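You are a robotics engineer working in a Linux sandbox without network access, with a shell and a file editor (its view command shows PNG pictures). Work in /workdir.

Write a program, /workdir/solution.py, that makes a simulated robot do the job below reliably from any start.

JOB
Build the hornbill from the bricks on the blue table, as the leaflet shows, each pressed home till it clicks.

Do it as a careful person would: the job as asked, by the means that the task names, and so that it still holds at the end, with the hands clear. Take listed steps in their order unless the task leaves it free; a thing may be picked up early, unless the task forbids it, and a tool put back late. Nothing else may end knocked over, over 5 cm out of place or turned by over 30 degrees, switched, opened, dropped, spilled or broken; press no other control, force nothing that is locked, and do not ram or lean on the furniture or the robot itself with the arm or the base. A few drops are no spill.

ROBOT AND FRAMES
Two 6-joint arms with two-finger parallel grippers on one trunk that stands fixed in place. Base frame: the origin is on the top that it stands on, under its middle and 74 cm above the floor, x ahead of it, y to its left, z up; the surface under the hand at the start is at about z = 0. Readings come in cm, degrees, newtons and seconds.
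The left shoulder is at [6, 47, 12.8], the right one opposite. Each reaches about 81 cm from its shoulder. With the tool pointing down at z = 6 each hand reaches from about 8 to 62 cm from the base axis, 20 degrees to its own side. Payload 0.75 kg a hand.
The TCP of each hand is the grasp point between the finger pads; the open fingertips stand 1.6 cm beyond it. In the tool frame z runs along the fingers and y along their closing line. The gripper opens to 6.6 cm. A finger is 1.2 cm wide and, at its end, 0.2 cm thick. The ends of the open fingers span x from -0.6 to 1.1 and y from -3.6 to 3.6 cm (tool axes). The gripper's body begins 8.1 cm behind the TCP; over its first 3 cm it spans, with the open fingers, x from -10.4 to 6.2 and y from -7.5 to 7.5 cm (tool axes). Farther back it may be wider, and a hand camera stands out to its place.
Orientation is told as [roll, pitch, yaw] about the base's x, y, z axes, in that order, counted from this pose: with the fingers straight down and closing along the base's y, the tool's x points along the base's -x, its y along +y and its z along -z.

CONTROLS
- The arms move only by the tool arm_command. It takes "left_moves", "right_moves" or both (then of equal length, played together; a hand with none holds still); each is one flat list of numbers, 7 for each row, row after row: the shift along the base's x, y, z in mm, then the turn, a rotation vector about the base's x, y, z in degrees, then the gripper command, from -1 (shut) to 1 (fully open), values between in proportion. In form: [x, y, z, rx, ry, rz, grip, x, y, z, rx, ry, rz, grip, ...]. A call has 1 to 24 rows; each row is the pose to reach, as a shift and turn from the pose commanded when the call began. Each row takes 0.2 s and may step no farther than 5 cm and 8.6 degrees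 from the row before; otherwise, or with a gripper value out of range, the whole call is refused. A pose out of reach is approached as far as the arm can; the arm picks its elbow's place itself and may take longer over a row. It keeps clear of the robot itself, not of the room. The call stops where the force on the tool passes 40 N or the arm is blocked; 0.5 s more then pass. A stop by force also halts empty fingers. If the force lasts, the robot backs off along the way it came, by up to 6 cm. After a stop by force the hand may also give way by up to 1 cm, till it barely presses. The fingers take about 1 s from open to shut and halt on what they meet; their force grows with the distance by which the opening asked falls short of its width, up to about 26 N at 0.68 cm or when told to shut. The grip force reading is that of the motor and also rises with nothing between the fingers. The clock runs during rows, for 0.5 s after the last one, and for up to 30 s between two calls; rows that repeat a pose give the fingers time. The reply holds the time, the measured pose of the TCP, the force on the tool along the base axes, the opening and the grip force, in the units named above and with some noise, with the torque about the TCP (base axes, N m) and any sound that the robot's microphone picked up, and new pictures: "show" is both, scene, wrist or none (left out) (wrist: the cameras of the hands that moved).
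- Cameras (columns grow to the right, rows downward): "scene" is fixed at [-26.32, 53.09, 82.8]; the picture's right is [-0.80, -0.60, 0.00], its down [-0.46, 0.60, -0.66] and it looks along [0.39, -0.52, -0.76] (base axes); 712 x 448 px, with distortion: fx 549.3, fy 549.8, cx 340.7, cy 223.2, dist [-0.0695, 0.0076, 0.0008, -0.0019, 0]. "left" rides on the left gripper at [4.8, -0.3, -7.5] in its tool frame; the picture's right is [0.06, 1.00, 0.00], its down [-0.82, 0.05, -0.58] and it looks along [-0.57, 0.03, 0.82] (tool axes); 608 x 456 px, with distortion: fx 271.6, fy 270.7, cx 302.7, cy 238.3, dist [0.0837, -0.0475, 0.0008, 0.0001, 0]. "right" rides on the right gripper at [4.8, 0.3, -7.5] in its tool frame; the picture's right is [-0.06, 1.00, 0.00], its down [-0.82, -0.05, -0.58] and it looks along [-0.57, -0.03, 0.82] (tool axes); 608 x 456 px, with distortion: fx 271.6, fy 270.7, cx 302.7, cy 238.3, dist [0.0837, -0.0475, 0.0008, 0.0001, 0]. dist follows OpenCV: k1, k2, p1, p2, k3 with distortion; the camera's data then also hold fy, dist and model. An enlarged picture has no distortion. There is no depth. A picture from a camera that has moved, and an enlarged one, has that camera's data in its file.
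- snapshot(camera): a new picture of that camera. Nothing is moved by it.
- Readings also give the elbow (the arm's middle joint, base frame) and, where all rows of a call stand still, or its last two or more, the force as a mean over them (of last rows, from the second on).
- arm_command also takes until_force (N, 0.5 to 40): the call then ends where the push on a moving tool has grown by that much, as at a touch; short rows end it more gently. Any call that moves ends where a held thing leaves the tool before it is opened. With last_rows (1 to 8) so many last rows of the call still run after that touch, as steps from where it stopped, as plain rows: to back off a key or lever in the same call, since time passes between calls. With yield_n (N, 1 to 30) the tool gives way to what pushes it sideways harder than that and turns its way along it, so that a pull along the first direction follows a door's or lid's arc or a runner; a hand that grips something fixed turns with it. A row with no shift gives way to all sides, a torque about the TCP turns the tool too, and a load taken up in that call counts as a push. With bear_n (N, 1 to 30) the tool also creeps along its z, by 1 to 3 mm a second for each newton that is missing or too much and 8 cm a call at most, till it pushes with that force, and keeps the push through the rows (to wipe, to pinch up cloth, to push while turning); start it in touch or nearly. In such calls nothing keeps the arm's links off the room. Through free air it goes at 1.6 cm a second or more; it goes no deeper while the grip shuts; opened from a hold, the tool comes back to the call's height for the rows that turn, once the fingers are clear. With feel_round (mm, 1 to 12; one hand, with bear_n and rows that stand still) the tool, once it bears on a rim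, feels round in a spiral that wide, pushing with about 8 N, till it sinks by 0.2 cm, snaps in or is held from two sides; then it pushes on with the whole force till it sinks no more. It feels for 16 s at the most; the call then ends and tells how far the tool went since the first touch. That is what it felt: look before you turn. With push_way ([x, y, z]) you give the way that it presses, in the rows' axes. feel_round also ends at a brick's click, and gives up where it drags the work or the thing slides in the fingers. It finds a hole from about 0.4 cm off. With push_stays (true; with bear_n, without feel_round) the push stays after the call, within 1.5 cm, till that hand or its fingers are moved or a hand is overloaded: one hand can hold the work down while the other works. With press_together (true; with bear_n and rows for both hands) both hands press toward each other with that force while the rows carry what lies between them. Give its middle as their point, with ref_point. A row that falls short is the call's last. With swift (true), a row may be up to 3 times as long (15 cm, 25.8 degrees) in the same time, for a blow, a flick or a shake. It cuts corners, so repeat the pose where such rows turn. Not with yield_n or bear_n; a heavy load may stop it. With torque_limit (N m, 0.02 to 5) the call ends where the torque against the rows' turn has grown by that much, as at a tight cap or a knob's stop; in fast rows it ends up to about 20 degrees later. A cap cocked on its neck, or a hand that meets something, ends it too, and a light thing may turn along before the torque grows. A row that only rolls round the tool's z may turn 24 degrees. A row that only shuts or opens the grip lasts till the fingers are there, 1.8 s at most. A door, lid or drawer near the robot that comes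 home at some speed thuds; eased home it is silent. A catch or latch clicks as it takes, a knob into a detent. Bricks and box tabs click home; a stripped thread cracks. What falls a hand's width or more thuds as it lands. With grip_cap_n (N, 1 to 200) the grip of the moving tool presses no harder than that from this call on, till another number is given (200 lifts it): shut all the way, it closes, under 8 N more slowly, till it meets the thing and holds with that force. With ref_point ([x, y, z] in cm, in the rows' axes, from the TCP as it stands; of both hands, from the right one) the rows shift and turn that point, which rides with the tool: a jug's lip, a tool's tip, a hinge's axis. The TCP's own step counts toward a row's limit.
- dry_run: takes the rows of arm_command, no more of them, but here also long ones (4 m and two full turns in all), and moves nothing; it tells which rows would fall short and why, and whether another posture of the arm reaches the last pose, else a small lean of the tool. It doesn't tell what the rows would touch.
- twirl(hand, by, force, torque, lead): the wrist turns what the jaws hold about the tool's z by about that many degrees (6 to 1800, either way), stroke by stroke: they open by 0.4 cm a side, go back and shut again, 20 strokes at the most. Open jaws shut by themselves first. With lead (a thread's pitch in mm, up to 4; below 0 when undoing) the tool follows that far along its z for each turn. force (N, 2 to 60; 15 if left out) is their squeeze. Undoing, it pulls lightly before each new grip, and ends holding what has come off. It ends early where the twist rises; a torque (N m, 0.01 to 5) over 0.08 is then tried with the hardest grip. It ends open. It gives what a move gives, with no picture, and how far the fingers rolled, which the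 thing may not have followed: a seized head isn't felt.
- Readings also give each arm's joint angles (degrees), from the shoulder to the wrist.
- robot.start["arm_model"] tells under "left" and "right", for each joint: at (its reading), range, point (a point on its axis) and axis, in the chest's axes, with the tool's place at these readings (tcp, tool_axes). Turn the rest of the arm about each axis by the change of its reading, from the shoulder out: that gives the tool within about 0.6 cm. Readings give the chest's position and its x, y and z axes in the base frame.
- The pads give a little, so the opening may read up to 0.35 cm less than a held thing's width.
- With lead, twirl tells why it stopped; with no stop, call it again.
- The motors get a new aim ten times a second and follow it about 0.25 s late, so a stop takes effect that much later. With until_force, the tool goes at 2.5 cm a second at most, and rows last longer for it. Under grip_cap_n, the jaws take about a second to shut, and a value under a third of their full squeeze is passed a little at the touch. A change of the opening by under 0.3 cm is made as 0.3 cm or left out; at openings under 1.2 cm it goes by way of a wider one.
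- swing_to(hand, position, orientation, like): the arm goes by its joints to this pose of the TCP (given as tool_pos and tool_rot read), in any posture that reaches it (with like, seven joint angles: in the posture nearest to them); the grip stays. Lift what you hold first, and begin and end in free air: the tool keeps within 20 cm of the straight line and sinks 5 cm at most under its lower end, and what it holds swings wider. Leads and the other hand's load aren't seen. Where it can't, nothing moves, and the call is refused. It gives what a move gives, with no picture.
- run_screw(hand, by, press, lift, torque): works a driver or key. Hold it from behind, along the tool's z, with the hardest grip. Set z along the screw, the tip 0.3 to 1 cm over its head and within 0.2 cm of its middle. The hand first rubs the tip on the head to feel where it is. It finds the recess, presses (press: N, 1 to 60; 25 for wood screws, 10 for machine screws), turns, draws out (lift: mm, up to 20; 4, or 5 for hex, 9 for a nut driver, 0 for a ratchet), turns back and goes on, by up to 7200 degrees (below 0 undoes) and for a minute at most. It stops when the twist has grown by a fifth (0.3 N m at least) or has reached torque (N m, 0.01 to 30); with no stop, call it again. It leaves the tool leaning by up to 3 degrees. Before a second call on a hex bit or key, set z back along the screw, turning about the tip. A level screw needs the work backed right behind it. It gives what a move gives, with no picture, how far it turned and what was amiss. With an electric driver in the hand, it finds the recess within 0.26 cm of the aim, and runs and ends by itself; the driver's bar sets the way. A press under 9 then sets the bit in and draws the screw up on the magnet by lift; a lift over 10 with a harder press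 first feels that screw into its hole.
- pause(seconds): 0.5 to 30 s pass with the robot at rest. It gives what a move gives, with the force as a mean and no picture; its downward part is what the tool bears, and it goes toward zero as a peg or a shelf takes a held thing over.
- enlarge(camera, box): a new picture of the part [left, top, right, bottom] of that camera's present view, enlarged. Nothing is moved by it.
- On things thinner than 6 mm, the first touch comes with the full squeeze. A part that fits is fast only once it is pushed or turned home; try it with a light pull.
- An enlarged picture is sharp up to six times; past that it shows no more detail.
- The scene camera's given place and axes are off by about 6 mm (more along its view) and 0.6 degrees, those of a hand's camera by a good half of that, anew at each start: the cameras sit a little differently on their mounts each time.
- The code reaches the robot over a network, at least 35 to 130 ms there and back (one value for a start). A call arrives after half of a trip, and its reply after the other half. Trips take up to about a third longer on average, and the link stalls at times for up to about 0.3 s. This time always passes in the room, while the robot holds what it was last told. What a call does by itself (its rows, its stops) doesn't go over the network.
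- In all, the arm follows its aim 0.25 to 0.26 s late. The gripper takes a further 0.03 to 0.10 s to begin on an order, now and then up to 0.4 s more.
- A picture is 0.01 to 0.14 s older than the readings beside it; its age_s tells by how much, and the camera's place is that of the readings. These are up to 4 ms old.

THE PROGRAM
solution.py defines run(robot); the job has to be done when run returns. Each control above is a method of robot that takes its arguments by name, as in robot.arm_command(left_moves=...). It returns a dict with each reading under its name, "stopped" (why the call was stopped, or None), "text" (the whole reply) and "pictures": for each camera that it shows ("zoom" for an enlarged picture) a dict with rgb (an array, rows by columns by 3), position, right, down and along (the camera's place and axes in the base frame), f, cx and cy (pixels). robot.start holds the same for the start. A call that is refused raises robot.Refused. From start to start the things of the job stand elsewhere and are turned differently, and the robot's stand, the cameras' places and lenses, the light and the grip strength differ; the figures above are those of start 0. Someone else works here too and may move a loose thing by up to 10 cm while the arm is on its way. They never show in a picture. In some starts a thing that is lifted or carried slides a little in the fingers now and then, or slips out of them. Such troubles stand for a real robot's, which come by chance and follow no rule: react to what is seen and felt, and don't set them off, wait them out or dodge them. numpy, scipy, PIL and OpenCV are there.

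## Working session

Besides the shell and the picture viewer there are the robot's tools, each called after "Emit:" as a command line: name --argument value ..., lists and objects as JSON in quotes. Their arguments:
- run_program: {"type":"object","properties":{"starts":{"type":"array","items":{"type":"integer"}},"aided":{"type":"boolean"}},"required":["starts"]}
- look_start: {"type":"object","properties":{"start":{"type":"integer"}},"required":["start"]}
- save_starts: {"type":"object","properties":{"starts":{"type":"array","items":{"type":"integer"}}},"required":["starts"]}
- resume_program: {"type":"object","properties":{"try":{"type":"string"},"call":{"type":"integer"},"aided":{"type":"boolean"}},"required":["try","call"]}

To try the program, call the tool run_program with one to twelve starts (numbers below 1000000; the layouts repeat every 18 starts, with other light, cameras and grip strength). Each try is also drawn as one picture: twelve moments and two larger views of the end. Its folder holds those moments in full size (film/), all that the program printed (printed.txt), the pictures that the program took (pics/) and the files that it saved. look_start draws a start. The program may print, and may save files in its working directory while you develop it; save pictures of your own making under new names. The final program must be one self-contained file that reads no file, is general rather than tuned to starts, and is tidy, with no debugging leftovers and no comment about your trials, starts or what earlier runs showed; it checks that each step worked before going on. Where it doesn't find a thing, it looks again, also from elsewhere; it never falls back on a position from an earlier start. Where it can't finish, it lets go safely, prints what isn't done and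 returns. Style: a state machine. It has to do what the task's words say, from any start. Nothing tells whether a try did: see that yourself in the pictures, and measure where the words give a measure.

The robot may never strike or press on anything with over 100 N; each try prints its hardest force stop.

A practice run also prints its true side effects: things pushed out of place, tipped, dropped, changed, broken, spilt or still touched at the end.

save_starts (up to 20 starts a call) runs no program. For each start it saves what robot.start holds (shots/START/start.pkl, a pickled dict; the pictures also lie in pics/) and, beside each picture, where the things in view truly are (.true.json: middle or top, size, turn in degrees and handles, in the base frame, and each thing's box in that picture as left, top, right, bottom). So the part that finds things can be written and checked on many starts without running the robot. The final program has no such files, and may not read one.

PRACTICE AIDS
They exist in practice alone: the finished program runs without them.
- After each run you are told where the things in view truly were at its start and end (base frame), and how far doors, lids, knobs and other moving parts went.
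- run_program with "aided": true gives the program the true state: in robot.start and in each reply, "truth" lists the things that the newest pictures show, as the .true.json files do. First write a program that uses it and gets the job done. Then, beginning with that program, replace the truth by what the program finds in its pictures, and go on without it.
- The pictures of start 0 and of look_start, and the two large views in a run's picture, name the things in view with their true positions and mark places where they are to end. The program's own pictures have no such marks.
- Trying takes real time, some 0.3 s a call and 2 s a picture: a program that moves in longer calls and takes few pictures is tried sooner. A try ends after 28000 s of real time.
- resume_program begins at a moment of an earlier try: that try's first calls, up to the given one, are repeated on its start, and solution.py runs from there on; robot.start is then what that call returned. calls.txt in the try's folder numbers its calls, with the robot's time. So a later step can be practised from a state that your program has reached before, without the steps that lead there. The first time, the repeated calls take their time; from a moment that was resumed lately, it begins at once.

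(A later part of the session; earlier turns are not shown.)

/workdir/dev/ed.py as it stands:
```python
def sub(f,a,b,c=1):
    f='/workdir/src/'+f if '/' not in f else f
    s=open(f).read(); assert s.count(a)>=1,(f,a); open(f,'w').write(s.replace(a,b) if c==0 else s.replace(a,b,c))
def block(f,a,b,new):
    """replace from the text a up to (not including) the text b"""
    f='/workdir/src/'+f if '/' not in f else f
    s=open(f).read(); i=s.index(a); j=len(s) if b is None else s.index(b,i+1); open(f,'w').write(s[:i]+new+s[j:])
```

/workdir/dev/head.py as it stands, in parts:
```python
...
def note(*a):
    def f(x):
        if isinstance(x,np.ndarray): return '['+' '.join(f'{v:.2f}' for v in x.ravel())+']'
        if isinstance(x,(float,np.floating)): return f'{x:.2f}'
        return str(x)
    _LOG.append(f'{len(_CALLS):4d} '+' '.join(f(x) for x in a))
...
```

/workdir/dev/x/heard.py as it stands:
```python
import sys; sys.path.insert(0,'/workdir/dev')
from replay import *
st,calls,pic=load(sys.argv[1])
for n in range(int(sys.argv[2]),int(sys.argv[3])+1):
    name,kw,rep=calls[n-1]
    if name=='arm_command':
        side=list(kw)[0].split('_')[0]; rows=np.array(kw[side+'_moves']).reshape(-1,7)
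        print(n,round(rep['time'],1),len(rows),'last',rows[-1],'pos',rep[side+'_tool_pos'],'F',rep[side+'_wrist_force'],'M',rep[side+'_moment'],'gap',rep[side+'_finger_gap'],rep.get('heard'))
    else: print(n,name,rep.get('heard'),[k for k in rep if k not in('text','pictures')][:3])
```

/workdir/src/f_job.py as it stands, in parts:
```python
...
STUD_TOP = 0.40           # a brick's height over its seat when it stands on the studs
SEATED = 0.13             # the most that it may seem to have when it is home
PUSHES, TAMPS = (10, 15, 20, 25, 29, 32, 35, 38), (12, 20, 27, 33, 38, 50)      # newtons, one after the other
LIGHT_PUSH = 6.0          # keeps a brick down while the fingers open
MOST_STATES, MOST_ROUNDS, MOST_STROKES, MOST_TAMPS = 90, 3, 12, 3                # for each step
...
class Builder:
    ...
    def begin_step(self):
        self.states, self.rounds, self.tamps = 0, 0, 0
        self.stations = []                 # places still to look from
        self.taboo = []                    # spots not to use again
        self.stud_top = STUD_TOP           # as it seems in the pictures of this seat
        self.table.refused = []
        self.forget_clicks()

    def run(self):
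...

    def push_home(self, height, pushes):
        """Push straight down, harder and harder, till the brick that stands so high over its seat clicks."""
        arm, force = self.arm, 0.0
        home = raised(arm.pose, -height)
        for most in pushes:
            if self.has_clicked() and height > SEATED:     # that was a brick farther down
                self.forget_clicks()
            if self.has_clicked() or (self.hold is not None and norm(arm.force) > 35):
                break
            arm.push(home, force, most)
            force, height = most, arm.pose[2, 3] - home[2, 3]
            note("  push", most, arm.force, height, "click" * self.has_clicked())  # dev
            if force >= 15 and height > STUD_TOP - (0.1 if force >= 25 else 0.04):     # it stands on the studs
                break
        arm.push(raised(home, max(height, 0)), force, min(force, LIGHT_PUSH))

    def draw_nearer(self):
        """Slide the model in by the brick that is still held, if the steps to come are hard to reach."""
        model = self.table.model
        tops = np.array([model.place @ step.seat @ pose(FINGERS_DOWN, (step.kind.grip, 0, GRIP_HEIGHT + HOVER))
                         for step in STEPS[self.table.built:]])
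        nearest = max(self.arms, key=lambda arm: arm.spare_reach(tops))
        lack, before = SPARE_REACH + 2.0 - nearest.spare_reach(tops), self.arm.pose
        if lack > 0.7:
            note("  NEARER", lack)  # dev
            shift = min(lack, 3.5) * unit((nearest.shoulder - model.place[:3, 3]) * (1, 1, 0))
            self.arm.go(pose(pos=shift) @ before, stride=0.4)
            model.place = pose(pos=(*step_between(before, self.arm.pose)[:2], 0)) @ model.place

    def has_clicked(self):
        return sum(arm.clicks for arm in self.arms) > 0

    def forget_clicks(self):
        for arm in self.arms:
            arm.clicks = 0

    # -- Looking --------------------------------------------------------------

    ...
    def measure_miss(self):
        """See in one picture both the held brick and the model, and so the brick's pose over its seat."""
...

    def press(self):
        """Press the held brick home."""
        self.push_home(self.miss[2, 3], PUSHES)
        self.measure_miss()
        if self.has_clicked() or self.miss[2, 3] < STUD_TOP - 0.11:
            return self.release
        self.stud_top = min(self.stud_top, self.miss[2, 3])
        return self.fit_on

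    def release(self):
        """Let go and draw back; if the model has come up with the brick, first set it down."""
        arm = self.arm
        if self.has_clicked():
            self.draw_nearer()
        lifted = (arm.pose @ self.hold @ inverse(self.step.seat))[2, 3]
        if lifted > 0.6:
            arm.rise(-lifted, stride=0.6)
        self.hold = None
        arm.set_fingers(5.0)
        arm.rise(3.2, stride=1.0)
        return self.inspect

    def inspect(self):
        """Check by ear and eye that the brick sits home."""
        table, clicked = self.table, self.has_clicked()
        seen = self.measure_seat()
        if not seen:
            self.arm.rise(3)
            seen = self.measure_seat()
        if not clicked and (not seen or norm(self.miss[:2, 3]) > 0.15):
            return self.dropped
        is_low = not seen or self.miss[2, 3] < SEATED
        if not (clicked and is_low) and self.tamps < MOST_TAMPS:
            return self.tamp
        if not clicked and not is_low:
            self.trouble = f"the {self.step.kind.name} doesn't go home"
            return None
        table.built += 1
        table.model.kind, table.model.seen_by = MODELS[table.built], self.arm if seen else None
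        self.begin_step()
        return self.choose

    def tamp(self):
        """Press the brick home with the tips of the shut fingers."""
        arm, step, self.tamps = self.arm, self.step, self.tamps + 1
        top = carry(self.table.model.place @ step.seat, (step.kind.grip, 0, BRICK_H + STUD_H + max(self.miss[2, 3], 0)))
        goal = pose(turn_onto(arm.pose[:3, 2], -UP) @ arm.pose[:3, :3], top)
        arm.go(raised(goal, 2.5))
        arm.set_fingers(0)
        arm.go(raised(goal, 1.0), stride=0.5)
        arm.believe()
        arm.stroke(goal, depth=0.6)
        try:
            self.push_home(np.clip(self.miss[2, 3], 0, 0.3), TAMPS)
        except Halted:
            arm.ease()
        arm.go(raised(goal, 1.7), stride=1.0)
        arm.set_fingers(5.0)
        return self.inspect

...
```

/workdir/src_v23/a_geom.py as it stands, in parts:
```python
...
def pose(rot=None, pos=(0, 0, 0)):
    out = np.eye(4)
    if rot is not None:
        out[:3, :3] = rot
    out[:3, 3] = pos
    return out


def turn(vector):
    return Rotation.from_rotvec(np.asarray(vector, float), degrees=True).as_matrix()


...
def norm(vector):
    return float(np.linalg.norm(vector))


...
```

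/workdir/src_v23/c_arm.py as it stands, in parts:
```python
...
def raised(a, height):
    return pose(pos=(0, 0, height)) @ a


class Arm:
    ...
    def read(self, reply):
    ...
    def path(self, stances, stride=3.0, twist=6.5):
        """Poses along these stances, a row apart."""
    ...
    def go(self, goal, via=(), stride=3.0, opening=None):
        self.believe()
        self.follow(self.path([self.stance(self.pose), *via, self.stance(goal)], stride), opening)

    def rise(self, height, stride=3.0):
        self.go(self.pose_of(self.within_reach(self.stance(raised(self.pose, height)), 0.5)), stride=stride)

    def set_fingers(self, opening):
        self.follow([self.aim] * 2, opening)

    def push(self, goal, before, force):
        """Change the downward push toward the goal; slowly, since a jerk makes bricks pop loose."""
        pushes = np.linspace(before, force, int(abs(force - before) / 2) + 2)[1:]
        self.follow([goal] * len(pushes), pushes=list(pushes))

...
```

```bash
cd /workdir && awk '$1>=425 && $1<=470' runs/024_start39/log.txt | grep -v "  sight\|  hold"| cut -c1-130 | tail -32; python dev/x/heard.py 24/39 446 458; for r in 23/1 23/13 23/14 24/18 24/20 24/22 24/39; do f=runs/0${r%/*}_start${r#*/}/log.txt; n=$(grep -m1 "pop'" $f | awk '{print $1}'); echo == $r; python dev/x/heard.py $r $((n-3)) $((n+1)) | grep -v enlarge; done
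```

```text
 434   off [0.26 0.09 -3.51]
 436 learn red 2x2 slope [0.05 0.04 0.17] lean [0.69 0.48 0.00] -0.20
 436   off [-0.13 -0.02 0.06]
 437   gap 3.06
 439 state deliver left 8
 439 state fit_on left 8
 443   MISS [1.41 -0.18 35.68] [-3.08 3.04 -0.68] F [-2.90 5.00 -1.20] lag [-2.74 -2.27 -5.45]
 443 learn green base plate [0.33 0.29 0.00] lean [2.56 1.19 0.00] -0.17
 445   MISS [0.71 0.46 7.98] [0.43 -0.29 0.30] F [1.50 -1.40 1.60] lag [-0.26 -1.18 -0.32]
 447   MISS [0.29 0.00 3.18] [0.41 0.02 0.06] F [1.20 0.30 4.10] lag [-0.71 -0.48 0.99]
 447 state press left 8
 448   push 10 [-0.10 -1.00 5.10] 0.17 
 449   push 15 [0.70 -2.50 11.20] 0.06 
 450    >> ['heard: pop']
 450   push 20 [1.00 -3.60 16.90] 0.02 
 451   push 25 [1.80 -4.90 23.60] 0.01 
 452   push 29 [1.40 -2.60 24.50] 0.01 
 453    >> ['heard: click']
 453   push 32 [0.50 -1.90 28.10] -0.04 
 454   push 35 [-1.20 -0.40 30.00] -0.04 
 455   push 38 [0.10 -0.60 33.30] -0.05 
 457   MISS [0.42 -0.11 -0.20] [-0.06 -0.70 -0.08] F [1.20 -3.20 3.90] lag [-0.05 0.63 -0.31]
 457 state release left 8
 459 state inspect left 8
 460   HOME 0.93 [0.46 -0.09 -0.62] [-0.23 -0.47 0.17] False
 460 state tamp left 8
 465   push 12 [1.30 -0.10 9.50] -0.02 
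 466   push 20 [1.50 -3.40 17.70] -0.02 
 467   push 27 [1.00 -2.30 26.20] -0.03 
 468   push 33 [0.20 -1.30 31.50] -0.03 
 469   push 38 [0.10 0.00 33.30] -0.03 
 470    >> ['stopped in row 5 (left hand): the force on the tool passed its limit at 41 N (the readings are from after the stop); 
446 552.0 13 last [ 0.25  0.73 -5.97  0.5   0.02 -0.52 -1.  ] pos [21.02, 7.34, 11.08] F [1.2, 0.3, 4.1] M [0.11, 0.0, -0.09] gap 3.06 None
447 enlarge None ['stopped', '2.04 times; it has an f, cx and cy of its own']
448 554.3 6 last [ 2.11  3.79 -5.25  0.83 -0.27 -0.49 -1.  ] pos [21.0, 7.35, 10.93] F [-0.1, -1.0, 5.1] M [-0.12, -0.03, 0.0] gap 3.06 None
449 555.5 3 last [-0.73  1.8  -5.34  0.77  0.31 -0.   -1.  ] pos [20.99, 7.37, 10.82] F [0.7, -2.5, 11.2] M [0.06, 0.03, 0.01] gap 3.06 None
450 556.9 3 last [-0.73  1.8  -5.34  0.77  0.31  0.   -1.  ] pos [20.98, 7.37, 10.78] F [1.0, -3.6, 16.9] M [-0.02, 0.07, -0.05] gap 3.06 pop
451 558.0 3 last [-0.73  1.8  -5.35  0.77  0.31 -0.   -1.  ] pos [20.98, 7.38, 10.77] F [1.8, -4.9, 23.6] M [0.18, 0.11, -0.03] gap 3.06 None
452 559.2 3 last [-0.58  1.44 -4.28  0.62  0.25  0.   -1.  ] pos [20.98, 7.38, 10.77] F [1.4, -2.6, 24.5] M [0.12, 0.2, -0.04] gap 3.06 None
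453 560.1 2 last [-0.44  1.08 -3.21  0.46  0.19 -0.   -1.  ] pos [21.01, 7.37, 10.72] F [0.5, -1.9, 28.1] M [0.2, -0.02, -0.04] gap 3.06 click
454 561.1 2 last [-0.44  1.08 -3.21  0.46  0.19 -0.   -1.  ] pos [21.01, 7.37, 10.72] F [-1.2, -0.4, 30.0] M [-0.07, -0.11, 0.01] gap 3.06 None
455 562.1 2 last [-0.44  1.08 -3.21  0.46  0.19 -0.   -1.  ] pos [21.01, 7.37, 10.71] F [0.1, -0.6, 33.3] M [-0.01, -0.17, 0.0] gap 3.06 None
456 566.0 17 last [  4.64 -11.54  34.21  -4.94  -1.98   0.    -1.  ] pos [21.01, 7.4, 10.73] F [1.2, -3.2, 3.9] M [-0.11, 0.04, -0.03] gap 3.06 None
457 enlarge None ['stopped', '2.04 times; it has an f, cx and cy of its own']
458 568.3 2 last [ 0.    0.    0.   -0.   -0.   -0.    0.52] pos [21.01, 7.42, 10.73] F [-0.6, 0.9, -0.2] M [-0.08, -0.03, 0.0] gap 5.05 None
== 23/1
421 571.1 6 last [ 2.64  3.17 -4.17  0.87  0.05 -0.43 -1.  ] pos [13.35, 8.16, 10.58] F [0.4, -4.5, 10.3] M [0.03, -0.03, 0.02] gap 3.06 None
422 572.4 3 last [-0.38  1.9  -4.69  0.76  0.15 -0.   -1.  ] pos [13.34, 8.21, 10.44] F [0.0, -2.0, 12.2] M [-0.15, -0.16, 0.04] gap 3.06 None
423 573.6 3 last [-0.38  1.9  -4.69  0.76  0.15  0.   -1.  ] pos [13.35, 8.21, 10.44] F [-1.8, 0.0, 15.2] M [-0.24, -0.09, 0.05] gap 3.06 click
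424 575.8 8 last [ 1.05 -5.32 13.31 -2.14 -0.42  0.   -1.  ] pos [13.33, 8.31, 10.47] F [-0.7, -4.1, 4.6] M [0.1, -0.03, 0.03] gap 3.06 pop
== 23/13
348 455.1 6 last [-5.67 -0.36 -6.5  -0.7   0.78  1.04 -1.  ] pos [30.1, -5.71, 7.06] F [0.7, 0.9, 7.9] M [0.06, 0.02, -0.01] gap 3.04 None
349 456.3 3 last [-1.19 -2.05 -6.33 -0.78  0.45  0.   -1.  ] pos [30.05, -5.76, 6.77] F [-0.1, -0.9, 10.6] M [0.21, -0.12, 0.02] gap 3.04 click
350 457.9 5 last [ 2.14  3.69 11.39  1.4  -0.81  0.   -1.  ] pos [29.98, -5.88, 6.76] F [-0.9, -0.3, 4.1] M [-0.13, 0.07, 0.02] gap 3.04 pop
== 23/14
260 326.6 6 last [-3.67  0.08 -6.01  0.77  0.77 -0.94 -1.  ] pos [35.21, 11.26, 5.45] F [-0.3, -0.7, 8.5] M [0.04, 0.03, 0.08] gap 3.05 None
261 327.8 3 last [-1.71  1.97 -5.94  0.66  0.57  0.   -1.  ] pos [35.22, 11.28, 5.13] F [0.0, 0.1, 10.4] M [0.0, -0.19, 0.02] gap 3.05 click
262 329.4 5 last [ 3.08 -3.54 10.68 -1.18 -1.03  0.   -1.  ] pos [35.1, 11.39, 5.16] F [-2.4, 1.0, 1.5] M [-0.14, -0.05, 0.1] gap 3.05 pop
== 24/18
434 497.1 3 last [-0.81  1.68 -7.6   0.87  0.42 -0.   -1.  ] pos [28.58, -1.45, 8.8] F [0.5, -1.8, 12.7] M [-0.14, -0.13, 0.02] gap 3.07 click
435 498.7 5 last [ 1.46 -3.03 13.67 -1.57 -0.76 -0.   -1.  ] pos [28.53, -1.34, 8.81] F [-1.0, 2.1, 4.7] M [0.01, 0.05, 0.01] gap 3.07 None
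437 501.2 2 last [ 0.01 -0.02  0.35 -0.03 -0.02  0.    0.52] pos [28.62, -1.32, 8.76] F [-0.6, 2.9, 0.7] M [-0.04, -0.05, 0.0] gap 4.96 pop
438 502.6 4 last [ 1.26 -2.02 49.85 -1.58 -0.87  0.83  0.52] pos [28.54, -1.32, 11.84] F [-0.5, 1.1, -2.8] M [-0.07, -0.03, -0.04] gap 4.96 None
== 24/20
229 289.9 6 last [ 4.61 -3.73 -7.95 -1.25 -0.37  0.49 -1.  ] pos [13.23, 4.17, 6.89] F [-2.0, -2.8, 7.1] M [0.13, -0.04, -0.07] gap 3.05 None
230 291.0 3 last [-0.33 -2.3  -7.2  -0.94  0.14  0.   -1.  ] pos [13.25, 4.17, 6.61] F [-0.2, -0.8, 10.8] M [0.17, 0.06, -0.03] gap 3.05 click
231 292.6 5 last [ 0.6   4.14 12.96  1.69 -0.24  0.   -1.  ] pos [13.23, 4.07, 6.6] F [-0.6, 2.0, 6.0] M [-0.05, -0.04, -0.05] gap 3.05 pop
== 24/22
226 258.4 3 last [-1.12 -2.2  -3.84 -0.63  0.32 -0.   -1.  ] pos [21.19, -14.85, 4.83] F [1.5, 5.0, 14.1] M [-0.1, -0.07, -0.02] gap 3.04 click
227 260.6 8 last [ 3.12  6.16 10.74  1.76 -0.89  0.   -1.  ] pos [21.17, -14.94, 4.82] F [0.2, 1.3, 5.3] M [-0.08, -0.16, -0.07] gap 3.04 None
229 262.4 2 last [ 0.    0.    0.   -0.   -0.   -0.    0.52] pos [21.11, -14.9, 4.86] F [0.1, 0.3, 1.7] M [-0.01, 0.03, -0.05] gap 5.05 pop
230 263.8 4 last [ 3.2   3.68 43.16  1.18 -0.98 -0.63  0.52] pos [21.22, -15.07, 8.16] F [-0.4, -0.3, -4.0] M [0.05, -0.03, 0.02] gap 5.05 None
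== 24/39
287 339.0 2 last [-0.41  1.36 -3.28  0.48  0.14  0.   -1.  ] pos [18.56, 5.24, 6.89] F [0.0, 1.7, 23.8] M [-0.29, -0.03, -0.04] gap 3.06 None
288 340.0 2 last [-0.41  1.36 -3.28  0.48  0.14  0.   -1.  ] pos [18.59, 5.26, 6.84] F [0.0, -1.8, 25.5] M [-0.17, -0.07, -0.02] gap 3.06 None
289 340.9 2 last [-0.41  1.36 -3.28  0.48  0.14  0.   -1.  ] pos [18.59, 5.26, 6.83] F [0.7, -3.8, 35.1] M [0.24, -0.08, 0.04] gap 3.06 click
290 344.9 17 last [  4.35 -14.45  34.94  -5.11  -1.54  -0.    -1.  ] pos [18.58, 5.35, 6.85] F [-0.2, -1.3, 1.2] M [-0.1, -0.1, 0.04] gap 3.06 pop
```

```bash
cd /workdir && cp -r src src_v24 && cp solution.py /tmp/sol_v24.py && cat dev/resume.py && ls dev/x && cat > solution.py <<'E'
def run(robot):
    for cam in ('scene','left','right'):
        r=robot.snapshot(camera=cam)
        for t in r.get('truth',[]): print(cam,t['name'][:32],t['centre'],t['foot_top_z'],t['tilt'],[k for k in t if k not in('name','centre','size','yaw','tilt','foot_top_z','box')])
E
tail -2 runs/024_start39/calls.txt runs/024_start24/calls.txt
```

```text
"""resume.py RUN/START CALL EXPERIMENT.py : solution.py = present src + state of that try after CALL + experiment(b)"""
import sys,pickle,base64,zlib,glob,copy,numpy as np
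sys.path.insert(0,'/workdir/dev')
from replay import *
r,upto,exp=sys.argv[1],int(sys.argv[2]),sys.argv[3]
g={}; code=open(rundir(r)+'/solution.py').read().split('# ---- dev only')[0]
exec(compile(code,'sol','exec'),g); fk=Fake(r,upto); g['note']=lambda *a:None
f0=g['Arm'].follow
def follow(s,*a,**k):
    keep=(s.aim,s.lead,s.opening); n=fk.n
    try: return f0(s,*a,**k)
    except Stop:
        if fk.n==n: s.aim,s.lead,s.opening=keep
        raise
g['Arm'].follow=follow
b=g['Builder'](fk)
try: b.run()
except Stop: pass
def who(x): return None if x is None else 'scene' if x is b.scene else x.side
def kind(k):
    if k in g['MODELS']: return ('M',g['MODELS'].index(k))
    return ('B',g['BRICKS'].index(k.upright),None if k.upright is k else k.upright.tipped().index(k))
def thing(t): return None if t is None else (kind(t.kind),t.place,who(t.seen_by))
st={k:v for k,v in fk.start.items() if k!='pictures'}
st['pictures']={p:{**d,'rgb':np.zeros_like(d['rgb'])} for p,d in fk.start['pictures'].items()}
S=dict(start=st,arms=[{k:v for k,v in a.__dict__.items() if k not in('robot',)} for a in b.arms],mounts=[b.eyes[a].mount for a in b.arms],scene=b.scene.first.pose,
  bricks=[thing(t) for t in b.table.bricks],model=thing(b.table.model),leaflet=b.table.leaflet,built=b.table.built,arm=b.arm.side,
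  brick=b.table.bricks.index(b.brick) if b.brick in b.table.bricks else thing(b.brick),grip=b.grip,hold=b.hold,miss=b.miss,surveyed=b.surveyed)
blob=base64.b64encode(zlib.compress(pickle.dumps(S))).decode()
src=''.join(open(f).read() for f in sorted(glob.glob('/workdir/src/*.py')))+open('/workdir/dev/head.py').read()
src+='''
import base64,zlib
def _restore(robot):
    S=_pk.loads(zlib.decompress(base64.b64decode("%s")))
    robot.start=S['start']; b=Builder(robot); side={a.side:a for a in b.arms}; side['scene']=b.scene; side[None]=None
    def kind(k): return MODELS[k[1]] if k[0]=='M' else BRICKS[k[1]] if k[2] is None else BRICKS[k[1]].tipped()[k[2]]
    def thing(t): return None if t is None else Thing(kind(t[0]),t[1],side[t[2]])
    for a,d,m in zip(b.arms,S['arms'],S['mounts']): a.__dict__.update(d); b.eyes[a].mount=m
    b.scene.first.pose=S['scene']; t=b.table
    t.bricks=[thing(x) for x in S['bricks']]; t.model=thing(S['model']); t.leaflet=S['leaflet']; t.built=S['built']
    b.arm=side[S['arm']]; b.brick=t.bricks[S['brick']] if isinstance(S['brick'],int) else thing(S['brick'])
    b.grip,b.hold,b.miss,b.surveyed=S['grip'],S['hold'],S['miss'],S['surveyed']
    return b
def _run(robot): experiment(_restore(robot))
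def say(b,*a):
    rep=_CALLS[-1][2]; s=b.arm.side
    print(*a,rep.get('heard') or '-','F',rep.get(s+'_wrist_force'),'M',rep.get(s+'_moment'),rep.get(s+'_tool_pos'),rep.get(s+'_tool_rot'),rep.get(s+'_finger_gap'))
''' % blob + open(exp).read()
open('/workdir/solution.py','w').write(src); print('ok',len(src),'built',b.table.built,'arm',b.arm.side)
bulge.py
dry.py
e1.py
e2.py
heard.py
looks.py
reach1.py
reach2.py
sounds.py
under.pytail: option used in invalid context -- 2
```

Emit:
resume_program --try "024_start39" --call 502 --aided true

```text
start 39: the program ran to its end; ended at 630 s after 3 calls; force stops 3, the hardest at 44 N; side effects: none; picture: runs/025_start39/film.png
truly, at the start (base frame, cm): green base plate middle [19.3, 4.5, 0.5], turned 37.0 degrees; brown two-by-four brick middle [14.0, -22.7, 1.2], turned -155.0 degrees; white two-by-two sloped brick middle [8.4, -6.8, 1.2], turned -141.0 degrees; white two-by-three brick middle [24.7, -7.7, 1.2], turned 99.0 degrees; black two-by-two sloped brick middle [4.9, 34.1, 1.2], turned 54.0 degrees; black two-by-two brick middle [7.1, 9.4, 1.2], turned 59.0 degrees; black two-by-two sloped brick middle [34.1, 16.4, 1.2], turned -147.0 degrees; black two-by-two brick middle [3.5, -27.0, 1.2], turned 142.0 degrees; yellow two-by-three sloped brick middle [18.6, -32.3, 1.2], turned 48.0 degrees; red two-by-two sloped brick middle [-1.8, 11.7, 1.2], turned 72.0 degrees; leaflet middle [45.8, -10.6, 13.3], turned -86.0 degrees
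truly, at the end (base frame, cm): green base plate middle [20.7, 6.9, 0.5], turned 39.0 degrees; brown two-by-four brick middle [20.7, 6.9, 1.8], turned 39.0 degrees; white two-by-two sloped brick middle [16.9, 3.9, 1.8], turned -141.0 degrees; white two-by-three brick middle [21.3, 7.4, 3.7], turned 39.0 degrees; black two-by-two sloped brick middle [19.4, 5.9, 5.7], turned -141.0 degrees; black two-by-two brick middle [21.9, 7.9, 5.7], turned 39.0 degrees; black two-by-two sloped brick middle [18.2, 4.9, 3.7], turned -141.0 degrees; black two-by-two brick middle [20.7, 6.9, 7.6], turned -51.0 degrees; yellow two-by-three sloped brick middle [23.8, 9.4, 7.6], turned 39.0 degrees; red two-by-two sloped brick middle [21.9, 7.9, 9.5], turned -141.0 degrees; leaflet middle [45.8, -10.6, 13.3], turned -86.0 degrees
scene green base plate [20.7, 6.9, 0.5] [0.0, 1.1] 0 []
scene brown two-by-four brick [20.7, 6.9, 1.8] [0.6, 3.0] 0 []
scene white two-by-two sloped brick [16.9, 3.9, 1.8] [0.6, 3.0] 0 []
scene white two-by-three brick [21.3, 7.4, 3.7] [2.6, 4.9] 0 []
scene black two-by-two sloped brick [19.4, 5.9, 5.7] [4.5, 6.8] 0 []
scene black two-by-two brick [21.9, 7.9, 5.7] [4.5, 6.8] 0 []
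scene black two-by-two sloped brick [18.2, 4.9, 3.7] [2.6, 4.9] 0 []
scene black two-by-two brick [20.7, 6.9, 7.6] [6.4, 8.8] 0 []
scene yellow two-by-three sloped brick [23.8, 9.4, 7.6] [6.4, 8.7] 0 []
scene red two-by-two sloped brick [21.9, 7.9, 9.5] [8.3, 10.7] 0 []
scene leaflet [45.8, -10.6, 13.3] [0.0, 26.5] 0 []
left green base plate [20.7, 6.9, 0.5] [0.0, 1.1] 0 []
left brown two-by-four brick [20.7, 6.9, 1.8] [0.6, 3.0] 0 []
left white two-by-two sloped brick [16.9, 3.9, 1.8] [0.6, 3.0] 0 []
left white two-by-three brick [21.3, 7.4, 3.7] [2.6, 4.9] 0 []
left black two-by-two sloped brick [19.4, 5.9, 5.7] [4.5, 6.8] 0 []
left black two-by-two brick [21.9, 7.9, 5.7] [4.5, 6.8] 0 []
left black two-by-two sloped brick [18.2, 4.9, 3.7] [2.6, 4.9] 0 []
left black two-by-two brick [20.7, 6.9, 7.6] [6.4, 8.8] 0 []
left yellow two-by-three sloped brick [23.8, 9.4, 7.6] [6.4, 8.7] 0 []
left red two-by-two sloped brick [21.9, 7.9, 9.5] [8.3, 10.7] 0 []
left leaflet [45.8, -10.6, 13.3] [0.0, 26.5] 0 []
right green base plate [20.7, 6.9, 0.5] [0.0, 1.1] 0 []
right brown two-by-four brick [20.7, 6.9, 1.8] [0.6, 3.0] 0 []
right white two-by-two sloped brick [16.9, 3.9, 1.8] [0.6, 3.0] 0 []
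right white two-by-three brick [21.3, 7.4, 3.7] [2.6, 4.9] 0 []
right black two-by-two sloped brick [19.4, 5.9, 5.7] [4.5, 6.8] 0 []
right black two-by-two brick [21.9, 7.9, 5.7] [4.5, 6.8] 0 []
right black two-by-two sloped brick [18.2, 4.9, 3.7] [2.6, 4.9] 0 []
right black two-by-two brick [20.7, 6.9, 7.6] [6.4, 8.8] 0 []
right yellow two-by-three sloped brick [23.8, 9.4, 7.6] [6.4, 8.7] 0 []
right red two-by-two sloped brick [21.9, 7.9, 9.5] [8.3, 10.7] 0 []
right leaflet [45.8, -10.6, 13.3] [0.0, 26.5] 0 []
```

```bash
cd /workdir && cat > solution.py <<'E'
def run(robot):
    r=robot.snapshot(camera='scene')
    print([(t['name'][:5],t['foot_top_z']) for t in r.get('truth',[])])
E
```

```text
(no output)
```

Emit:
resume_program --try "024_start29" --call 444 --aided true

```text
start 29: the program ran to its end; ended at 579 s after 1 calls; force stops 0; side effects: none; picture: runs/026_start29/film.png
truly, at the start (base frame, cm): green base plate middle [27.4, 9.2, 0.5], turned 6.0 degrees; brown two-by-four brick middle [18.4, -21.5, 1.2], turned -105.0 degrees; white two-by-two sloped brick middle [30.6, 22.3, 1.2], turned 41.0 degrees; white two-by-three brick middle [45.7, -25.6, 1.2], turned -27.0 degrees; black two-by-two sloped brick middle [30.3, 45.2, 1.2], turned -80.0 degrees; black two-by-two brick middle [5.6, 12.9, 1.2], turned -15.0 degrees; black two-by-two sloped brick middle [30.4, -0.8, 1.2], turned -6.0 degrees; black two-by-two brick middle [18.5, -13.5, 1.2], turned -151.0 degrees; yellow two-by-three sloped brick middle [33.8, -19.4, 1.2], turned -56.0 degrees; red two-by-two sloped brick middle [17.2, 31.3, 1.2], turned -44.0 degrees; leaflet middle [53.9, 0.4, 13.3], turned -86.0 degrees
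truly, at the end (base frame, cm): green base plate middle [26.7, 10.4, 0.5], turned 4.0 degrees; brown two-by-four brick middle [26.7, 10.4, 1.8], turned -176.0 degrees; white two-by-two sloped brick middle [21.9, 10.1, 1.8], turned -176.0 degrees; white two-by-three brick middle [27.5, 10.5, 3.7], turned -176.0 degrees; black two-by-two sloped brick middle [23.5, 10.2, 3.7], turned -176.0 degrees; black two-by-two sloped brick middle [25.1, 10.3, 5.7], turned -176.0 degrees; black two-by-two brick middle [26.7, 10.5, 7.6], turned 4.0 degrees; yellow two-by-three sloped brick middle [30.7, 10.7, 7.6], turned 4.0 degrees; red two-by-two sloped brick middle [28.3, 10.6, 9.5], turned -176.0 degrees
[('green', [0.0, 1.1]), ('brown', [0.6, 3.0]), ('white', [0.6, 3.0]), ('white', [2.6, 4.9]), ('black', [2.6, 4.9]), ('black', [4.5, 6.8]), ('black', [6.4, 8.8]), ('yello', [6.4, 8.8]), ('red t', [8.3, 10.7])]
```

Emit:
resume_program --try "024_start24" --call 445 --aided true

```text
start 24: the program ran to its end; ended at 582 s after 1 calls; force stops 3, the hardest at 42 N; side effects: none; picture: runs/027_start24/film.png
truly, at the start (base frame, cm): green base plate middle [29.8, -4.7, 0.5], turned -10.0 degrees; brown two-by-four brick middle [22.2, -36.5, 1.2], turned 127.0 degrees; white two-by-two sloped brick middle [34.4, -16.2, 1.2], turned 95.0 degrees; white two-by-three brick middle [26.3, -21.0, 1.2], turned -166.0 degrees; black two-by-two sloped brick middle [27.8, 26.4, 1.2], turned 126.0 degrees; black two-by-two brick middle [24.4, 7.9, 1.2], turned -43.0 degrees; black two-by-two sloped brick middle [15.6, -6.8, 1.2], turned 20.0 degrees; black two-by-two brick middle [17.9, 2.3, 1.2], turned 107.0 degrees; yellow two-by-three sloped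 brick middle [13.7, -26.9, 1.2], turned -11.0 degrees; red two-by-two sloped brick middle [8.6, -10.8, 1.2], turned -117.0 degrees; leaflet middle [53.6, -11.5, 13.3], turned -99.0 degrees
truly, at the end (base frame, cm): green base plate middle [28.8, -6.1, 0.5], turned -7.0 degrees; brown two-by-four brick middle [28.8, -6.1, 1.8], turned 173.0 degrees; white two-by-two sloped brick middle [33.5, -6.7, 1.8], turned -7.0 degrees; white two-by-three brick middle [28.0, -6.1, 3.7], turned 173.0 degrees; black two-by-two sloped brick middle [30.4, -6.3, 5.7], turned -7.0 degrees; black two-by-two brick middle [28.8, -6.1, 7.6], turned 173.0 degrees; black two-by-two sloped brick middle [32.0, -6.5, 3.7], turned -7.0 degrees; black two-by-two brick middle [27.2, -6.0, 5.7], turned -97.0 degrees; yellow two-by-three sloped brick middle [24.8, -5.7, 7.6], turned 173.0 degrees; red two-by-two sloped brick middle [27.2, -6.0, 9.5], turned -7.0 degrees
[('green', [0.0, 1.1]), ('brown', [0.6, 3.0]), ('white', [0.6, 3.0]), ('white', [2.6, 4.9]), ('black', [4.5, 6.8]), ('black', [6.4, 8.7]), ('black', [2.6, 4.9]), ('black', [4.5, 6.8]), ('yello', [6.4, 8.7]), ('red t', [8.3, 10.7])]
```

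```bash
cd /workdir && grep -n "NEARER" -B2 -A3 runs/024_start51/log.txt runs/024_start45/log.txt runs/023_start9/log.txt| cut -c1-150 | head -50; cat > /tmp/e4.py <<'E'
import sys; sys.path.insert(0,'/workdir/dev')
from ed import *
block('f_job.py','    def push_home','    def draw_nearer','''    def push_home(self, height, pushes, is_done):
        """Push straight down on a brick that stands so high over its seat, harder and harder till that is done."""
        arm, force = self.arm, 0.0
        home = raised(arm.pose, -height)
        for most in pushes:
            arm.push(home, force, most)
            force, height = most, arm.pose[2, 3] - home[2, 3]
            note("  push", most, arm.force, height, "click" * self.has_clicked())  # dev
            if is_done(force, height):
                break
        arm.push(raised(home, max(height, 0)), force, min(force, LIGHT_PUSH))

''')
sub('f_job.py','''    def forget_clicks(self):
        for arm in self.arms:
            arm.clicks = 0

''','')
sub('f_job.py','''        self.forget_clicks()
''','''        for arm in self.arms:
            arm.clicks = 0
''')
block('f_job.py','    def press(self)','    def release','''    def press(self):
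        """Press the held brick down over the studs, unless it turns out to stand on them."""
        def is_done(force, height):
            on_studs = force >= 15 and height > STUD_TOP - (0.1 if force >= 25 else 0.04)
            return height < SEATED or on_studs or norm(self.arm.force) > 35

        self.push_home(self.miss[2, 3], PUSHES, is_done)
        self.measure_miss()
        if self.has_clicked() or self.miss[2, 3] < STUD_TOP - 0.11:
            return self.release
        self.stud_top = min(self.stud_top, self.miss[2, 3])
        return self.fit_on

''')
sub('f_job.py','''        if self.has_clicked():
            self.draw_nearer()''','''        if self.miss[2, 3] < SEATED:
            self.draw_nearer()''')
sub('f_job.py','''        if not (clicked and is_low) and self.tamps < MOST_TAMPS:''','''        if self.tamps < (1 if clicked and is_low else MOST_TAMPS):''')
sub('f_job.py','''            self.push_home(np.clip(self.miss[2, 3], 0, 0.3), TAMPS)''','''            self.push_home(np.clip(self.miss[2, 3], 0, 0.3), TAMPS, lambda *_: self.has_clicked())''')
sub('f_job.py','(12, 20, 27, 33, 38, 50) ','(30, 35, 38, 50)         ')
E
python /tmp/e4.py; grep -n "state release" runs/024_start51/log.txt | head -1
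cat > dev/x/e3.py <<'E'
def experiment(b):
    arm=b.arm
    arm.go(pose(pos=(-4,8,0))@arm.pose@pose(turn([0,0,45])),stride=0.5); say(b,'moved')
    b.hold=None; arm.set_fingers(5.0); arm.rise(12); say(b,'up')
E
```

```text
runs/024_start51/log.txt-64-  56   MISS [0.12 -0.01 0.01] [-0.13 -0.34 -0.01] F [2.00 3.50 6.90] lag [0.07 -0.70 -0.49]
runs/024_start51/log.txt-65-  56 state release right 0
runs/024_start51/log.txt:66:  56   NEARER 1.90
runs/024_start51/log.txt-67-  59 state inspect right 0
runs/024_start51/log.txt-68-  60   sight 0.84 [0.02 0.00 -0.01 0.08 -0.23 -0.40]
runs/024_start51/log.txt-69-  60   HOME 0.83 [0.07 -0.03 -0.22] [-0.19 -0.05 -0.02] True
--
runs/024_start45/log.txt-83-  83   MISS [0.02 -0.12 0.22] [-0.29 -0.32 0.01] F [0.70 0.70 5.50] lag [-0.27 -0.51 -0.10]
runs/024_start45/log.txt-84-  83 state release right 0
runs/024_start45/log.txt:85:  83   NEARER 1.07
runs/024_start45/log.txt-86-  86 state inspect right 0
runs/024_start45/log.txt-87-  87   sight 0.77 [0.02 -0.00 0.02 0.08 0.11 -0.07]
runs/024_start45/log.txt-88-  87   HOME 0.75 [0.04 -0.13 -0.11] [-0.46 -0.08 0.05] True
--
runs/023_start9/log.txt-58-  51   MISS [0.07 0.01 -0.02] [-0.10 -0.17 0.07] F [2.30 4.40 6.60] lag [-0.19 -0.66 -0.02]
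runs/023_start9/log.txt-59-  51 state release right 0
runs/023_start9/log.txt:60:  51   NEARER 1.13
runs/023_start9/log.txt-61-  54 state inspect right 0
runs/023_start9/log.txt-62-  55   sight 0.86 [0.04 0.04 -0.03 0.08 -0.23 -0.16]
runs/023_start9/log.txt-63-  55   HOME 0.84 [0.13 -0.03 -0.24] [-0.21 -0.25 0.08] True
65:  56 state release right 0
```

```bash
cd /workdir && python dev/resume.py 24/51 56 dev/x/e3.py
```

```text
ok 107175 built 0 arm right
```

Emit:
resume_program --try "024_start51" --call 56

```text
start 51: the program ran to its end; ended at 75 s after 3 calls; force stops 0; side effects: none; picture: runs/028_start51/film.png
truly, at the start (base frame, cm): green base plate middle [31.3, 0.2, 0.5], turned -100.0 degrees; brown two-by-four brick middle [35.6, -42.8, 1.2], turned -118.0 degrees; white two-by-two sloped brick middle [21.1, 4.2, 1.2], turned -114.0 degrees; white two-by-three brick middle [26.9, -39.9, 1.2], turned 175.0 degrees; black two-by-two sloped brick middle [23.6, 22.2, 1.2], turned -107.0 degrees; black two-by-two brick middle [14.7, 9.7, 1.2], turned -98.0 degrees; black two-by-two sloped brick middle [25.8, 13.5, 1.2], turned -167.0 degrees; black two-by-two brick middle [21.8, -16.5, 1.2], turned -32.0 degrees; yellow two-by-three sloped brick middle [16.3, -10.1, 1.2], turned 156.0 degrees; red two-by-two sloped brick middle [41.7, 10.3, 1.2], turned -140.0 degrees; leaflet middle [53.1, -19.8, 13.3], turned -97.0 degrees
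truly, at the end (base frame, cm): green base plate middle [27.4, 7.3, 0.5], turned -140.0 degrees; brown two-by-four brick middle [27.4, 7.3, 1.8], turned -140.0 degrees; white two-by-two sloped brick middle [19.0, 6.3, 1.2], turned -111.0 degrees; white two-by-three brick middle [26.9, -39.9, 1.2], turned 175.0 degrees; black two-by-two sloped brick middle [23.6, 22.2, 1.2], turned -107.0 degrees; black two-by-two brick middle [14.7, 9.7, 1.2], turned -98.0 degrees; black two-by-two sloped brick middle [25.8, 13.5, 1.2], turned -167.0 degrees; black two-by-two brick middle [21.8, -16.5, 1.2], turned -32.0 degrees; yellow two-by-three sloped brick middle [16.3, -10.1, 1.2], turned 156.0 degrees; red two-by-two sloped brick middle [41.7, 10.3, 1.2], turned -140.0 degrees; leaflet middle [53.1, -19.8, 13.3], turned -97.0 degrees
moved - F [-1.1, -6.7, 1.4] M [0.01, 0.04, 0.14] [28.02, 7.82, 2.92] [-4.4, -0.5, 39.8] 3.05
up - F [3.4, 7.7, -0.1] M [0.1, 0.02, -0.09] [25.98, 3.38, 13.77] [-5.3, 1.1, 40.6] 5.05
real 74 cpu 0 strokes 0 halts 0
```

```bash
cd /workdir && cat > dev/x/slides.py <<'E'
import sys,glob,re
for f in sorted(glob.glob('/workdir/runs/0%s_start*/log.txt'%sys.argv[1])):
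    T={int(l.split()[0]):float(l.split()[1]) for l in open(f.replace('log.txt','calls.txt')) if l[0].isdigit()}
    st='';t0=0;k=0;last=0;out=[];step=0
    for l in open(f):
        m=re.match(r'\s*(\d+) state (\w+) \w+ (\d)',l)
        if m: st=m[2];step=m[3]
        if not l.strip() or not l.split()[0].isdigit(): continue
        n=int(l.split()[0])
        if '  gap' in l: t0=T[n];k=0;last=t0
        if '  hold' in l:
            v=[float(x) for x in re.search(r'\[(.*?)\]',l)[1].split()]
            if v[2]>0.17: out.append(f'slide {v[2]:.2f} s{step} {st} look{k} t {last-t0:.0f}-{T[n]-t0:.0f}')
            k+=1;last=T[n]
        if 'HALT' in l and 'left the tool' in l: out.append(f'SLIP s{step} {st} look{k} t {T[n]-t0:.0f}')
    if out: print(f.split('/')[-2],' | '.join(out))
E
python dev/x/slides.py '[12][0-9]'; python - <<'E'
import glob
a=b=0
for f in glob.glob('/workdir/runs/02[234]_start*/log.txt'):
    s=open(f).read(); a+=s.count('state inspect'); b+=s.count('HOME')
    for l in s.split('\n'):
        if 'HOME' in l and float(l.split()[2])<0.7: print(f,l)
print(a,b)
E
```

```text
017_start0 slide 0.21 s0 fit_on look1 t 2-11
018_start0 slide 0.56 s0 fit_on look1 t 1-10 | SLIP s3 survey look1 t 36 | SLIP s3 view_model look1 t 85 | SLIP s3 survey look1 t 182
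018_start4 slide 0.34 s2 fit_on look1 t 2-6 | slide 0.33 s3 grasp look0 t 0-1 | SLIP s3 put_down look2 t 5 | slide 0.38 s3 fit_on look1 t 2-7
018_start7 slide 0.40 s1 grasp look0 t 0-2
019_start0 slide 0.43 s2 fit_on look2 t 5-8
019_start4 slide 0.30 s5 grasp look0 t 0-2 | slide 0.28 s6 fit_on look1 t 2-5
019_start7 slide 0.21 s2 fit_on look2 t 4-8
022_start6 slide 0.65 s0 fit_on look1 t 1-6 | slide 0.24 s1 fit_on look1 t 2-6 | slide 0.31 s3 fit_on look4 t 11-15 | slide 0.49 s7 fit_on look1 t 2-10 | slide 0.22 s7 fit_on look2 t 10-13 | slide 0.36 s8 fit_on look3 t 15-19
023_start13 SLIP s5 fit_on look1 t 4 | slide 0.41 s6 fit_on look1 t 2-10 | slide 0.20 s6 fit_on look2 t 10-13
023_start15 slide 0.39 s0 fit_on look1 t 1-9 | slide 0.23 s2 fit_on look3 t 13-16 | slide 0.25 s3 fit_on look1 t 1-5 | slide 0.44 s6 fit_on look1 t 1-8
023_start16 slide 0.37 s5 fit_on look1 t 1-10 | slide 0.47 s7 fit_on look1 t 1-5 | slide 0.42 s8 fit_on look2 t 13-17
023_start5 slide 0.45 s3 fit_on look4 t 12-16 | slide 0.27 s4 fit_on look1 t 2-8 | SLIP s5 put_down look2 t 7 | slide 0.20 s7 fit_on look1 t 2-9
024_start18 slide 0.25 s6 fit_on look1 t 2-8 | slide 0.24 s7 fit_on look1 t 1-6 | slide 0.44 s8 fit_on look1 t 2-6
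024_start22 slide 0.26 s3 put_down look1 t 2-5 | slide 0.37 s8 fit_on look1 t 2-8
024_start24 slide 0.20 s5 grasp look0 t 0-2
024_start26 slide 0.28 s2 fit_on look1 t 1-5 | slide 0.30 s6 fit_on look3 t 12-15 | slide 0.38 s8 fit_on look1 t 1-6
024_start35 slide 0.23 s3 fit_on look1 t 1-13
024_start51 slide 0.22 s7 fit_on look1 t 2-14 | slide 0.22 s8 grasp look0 t 0-2 | slide 0.26 s8 fit_on look8 t 25-29
267 265
```

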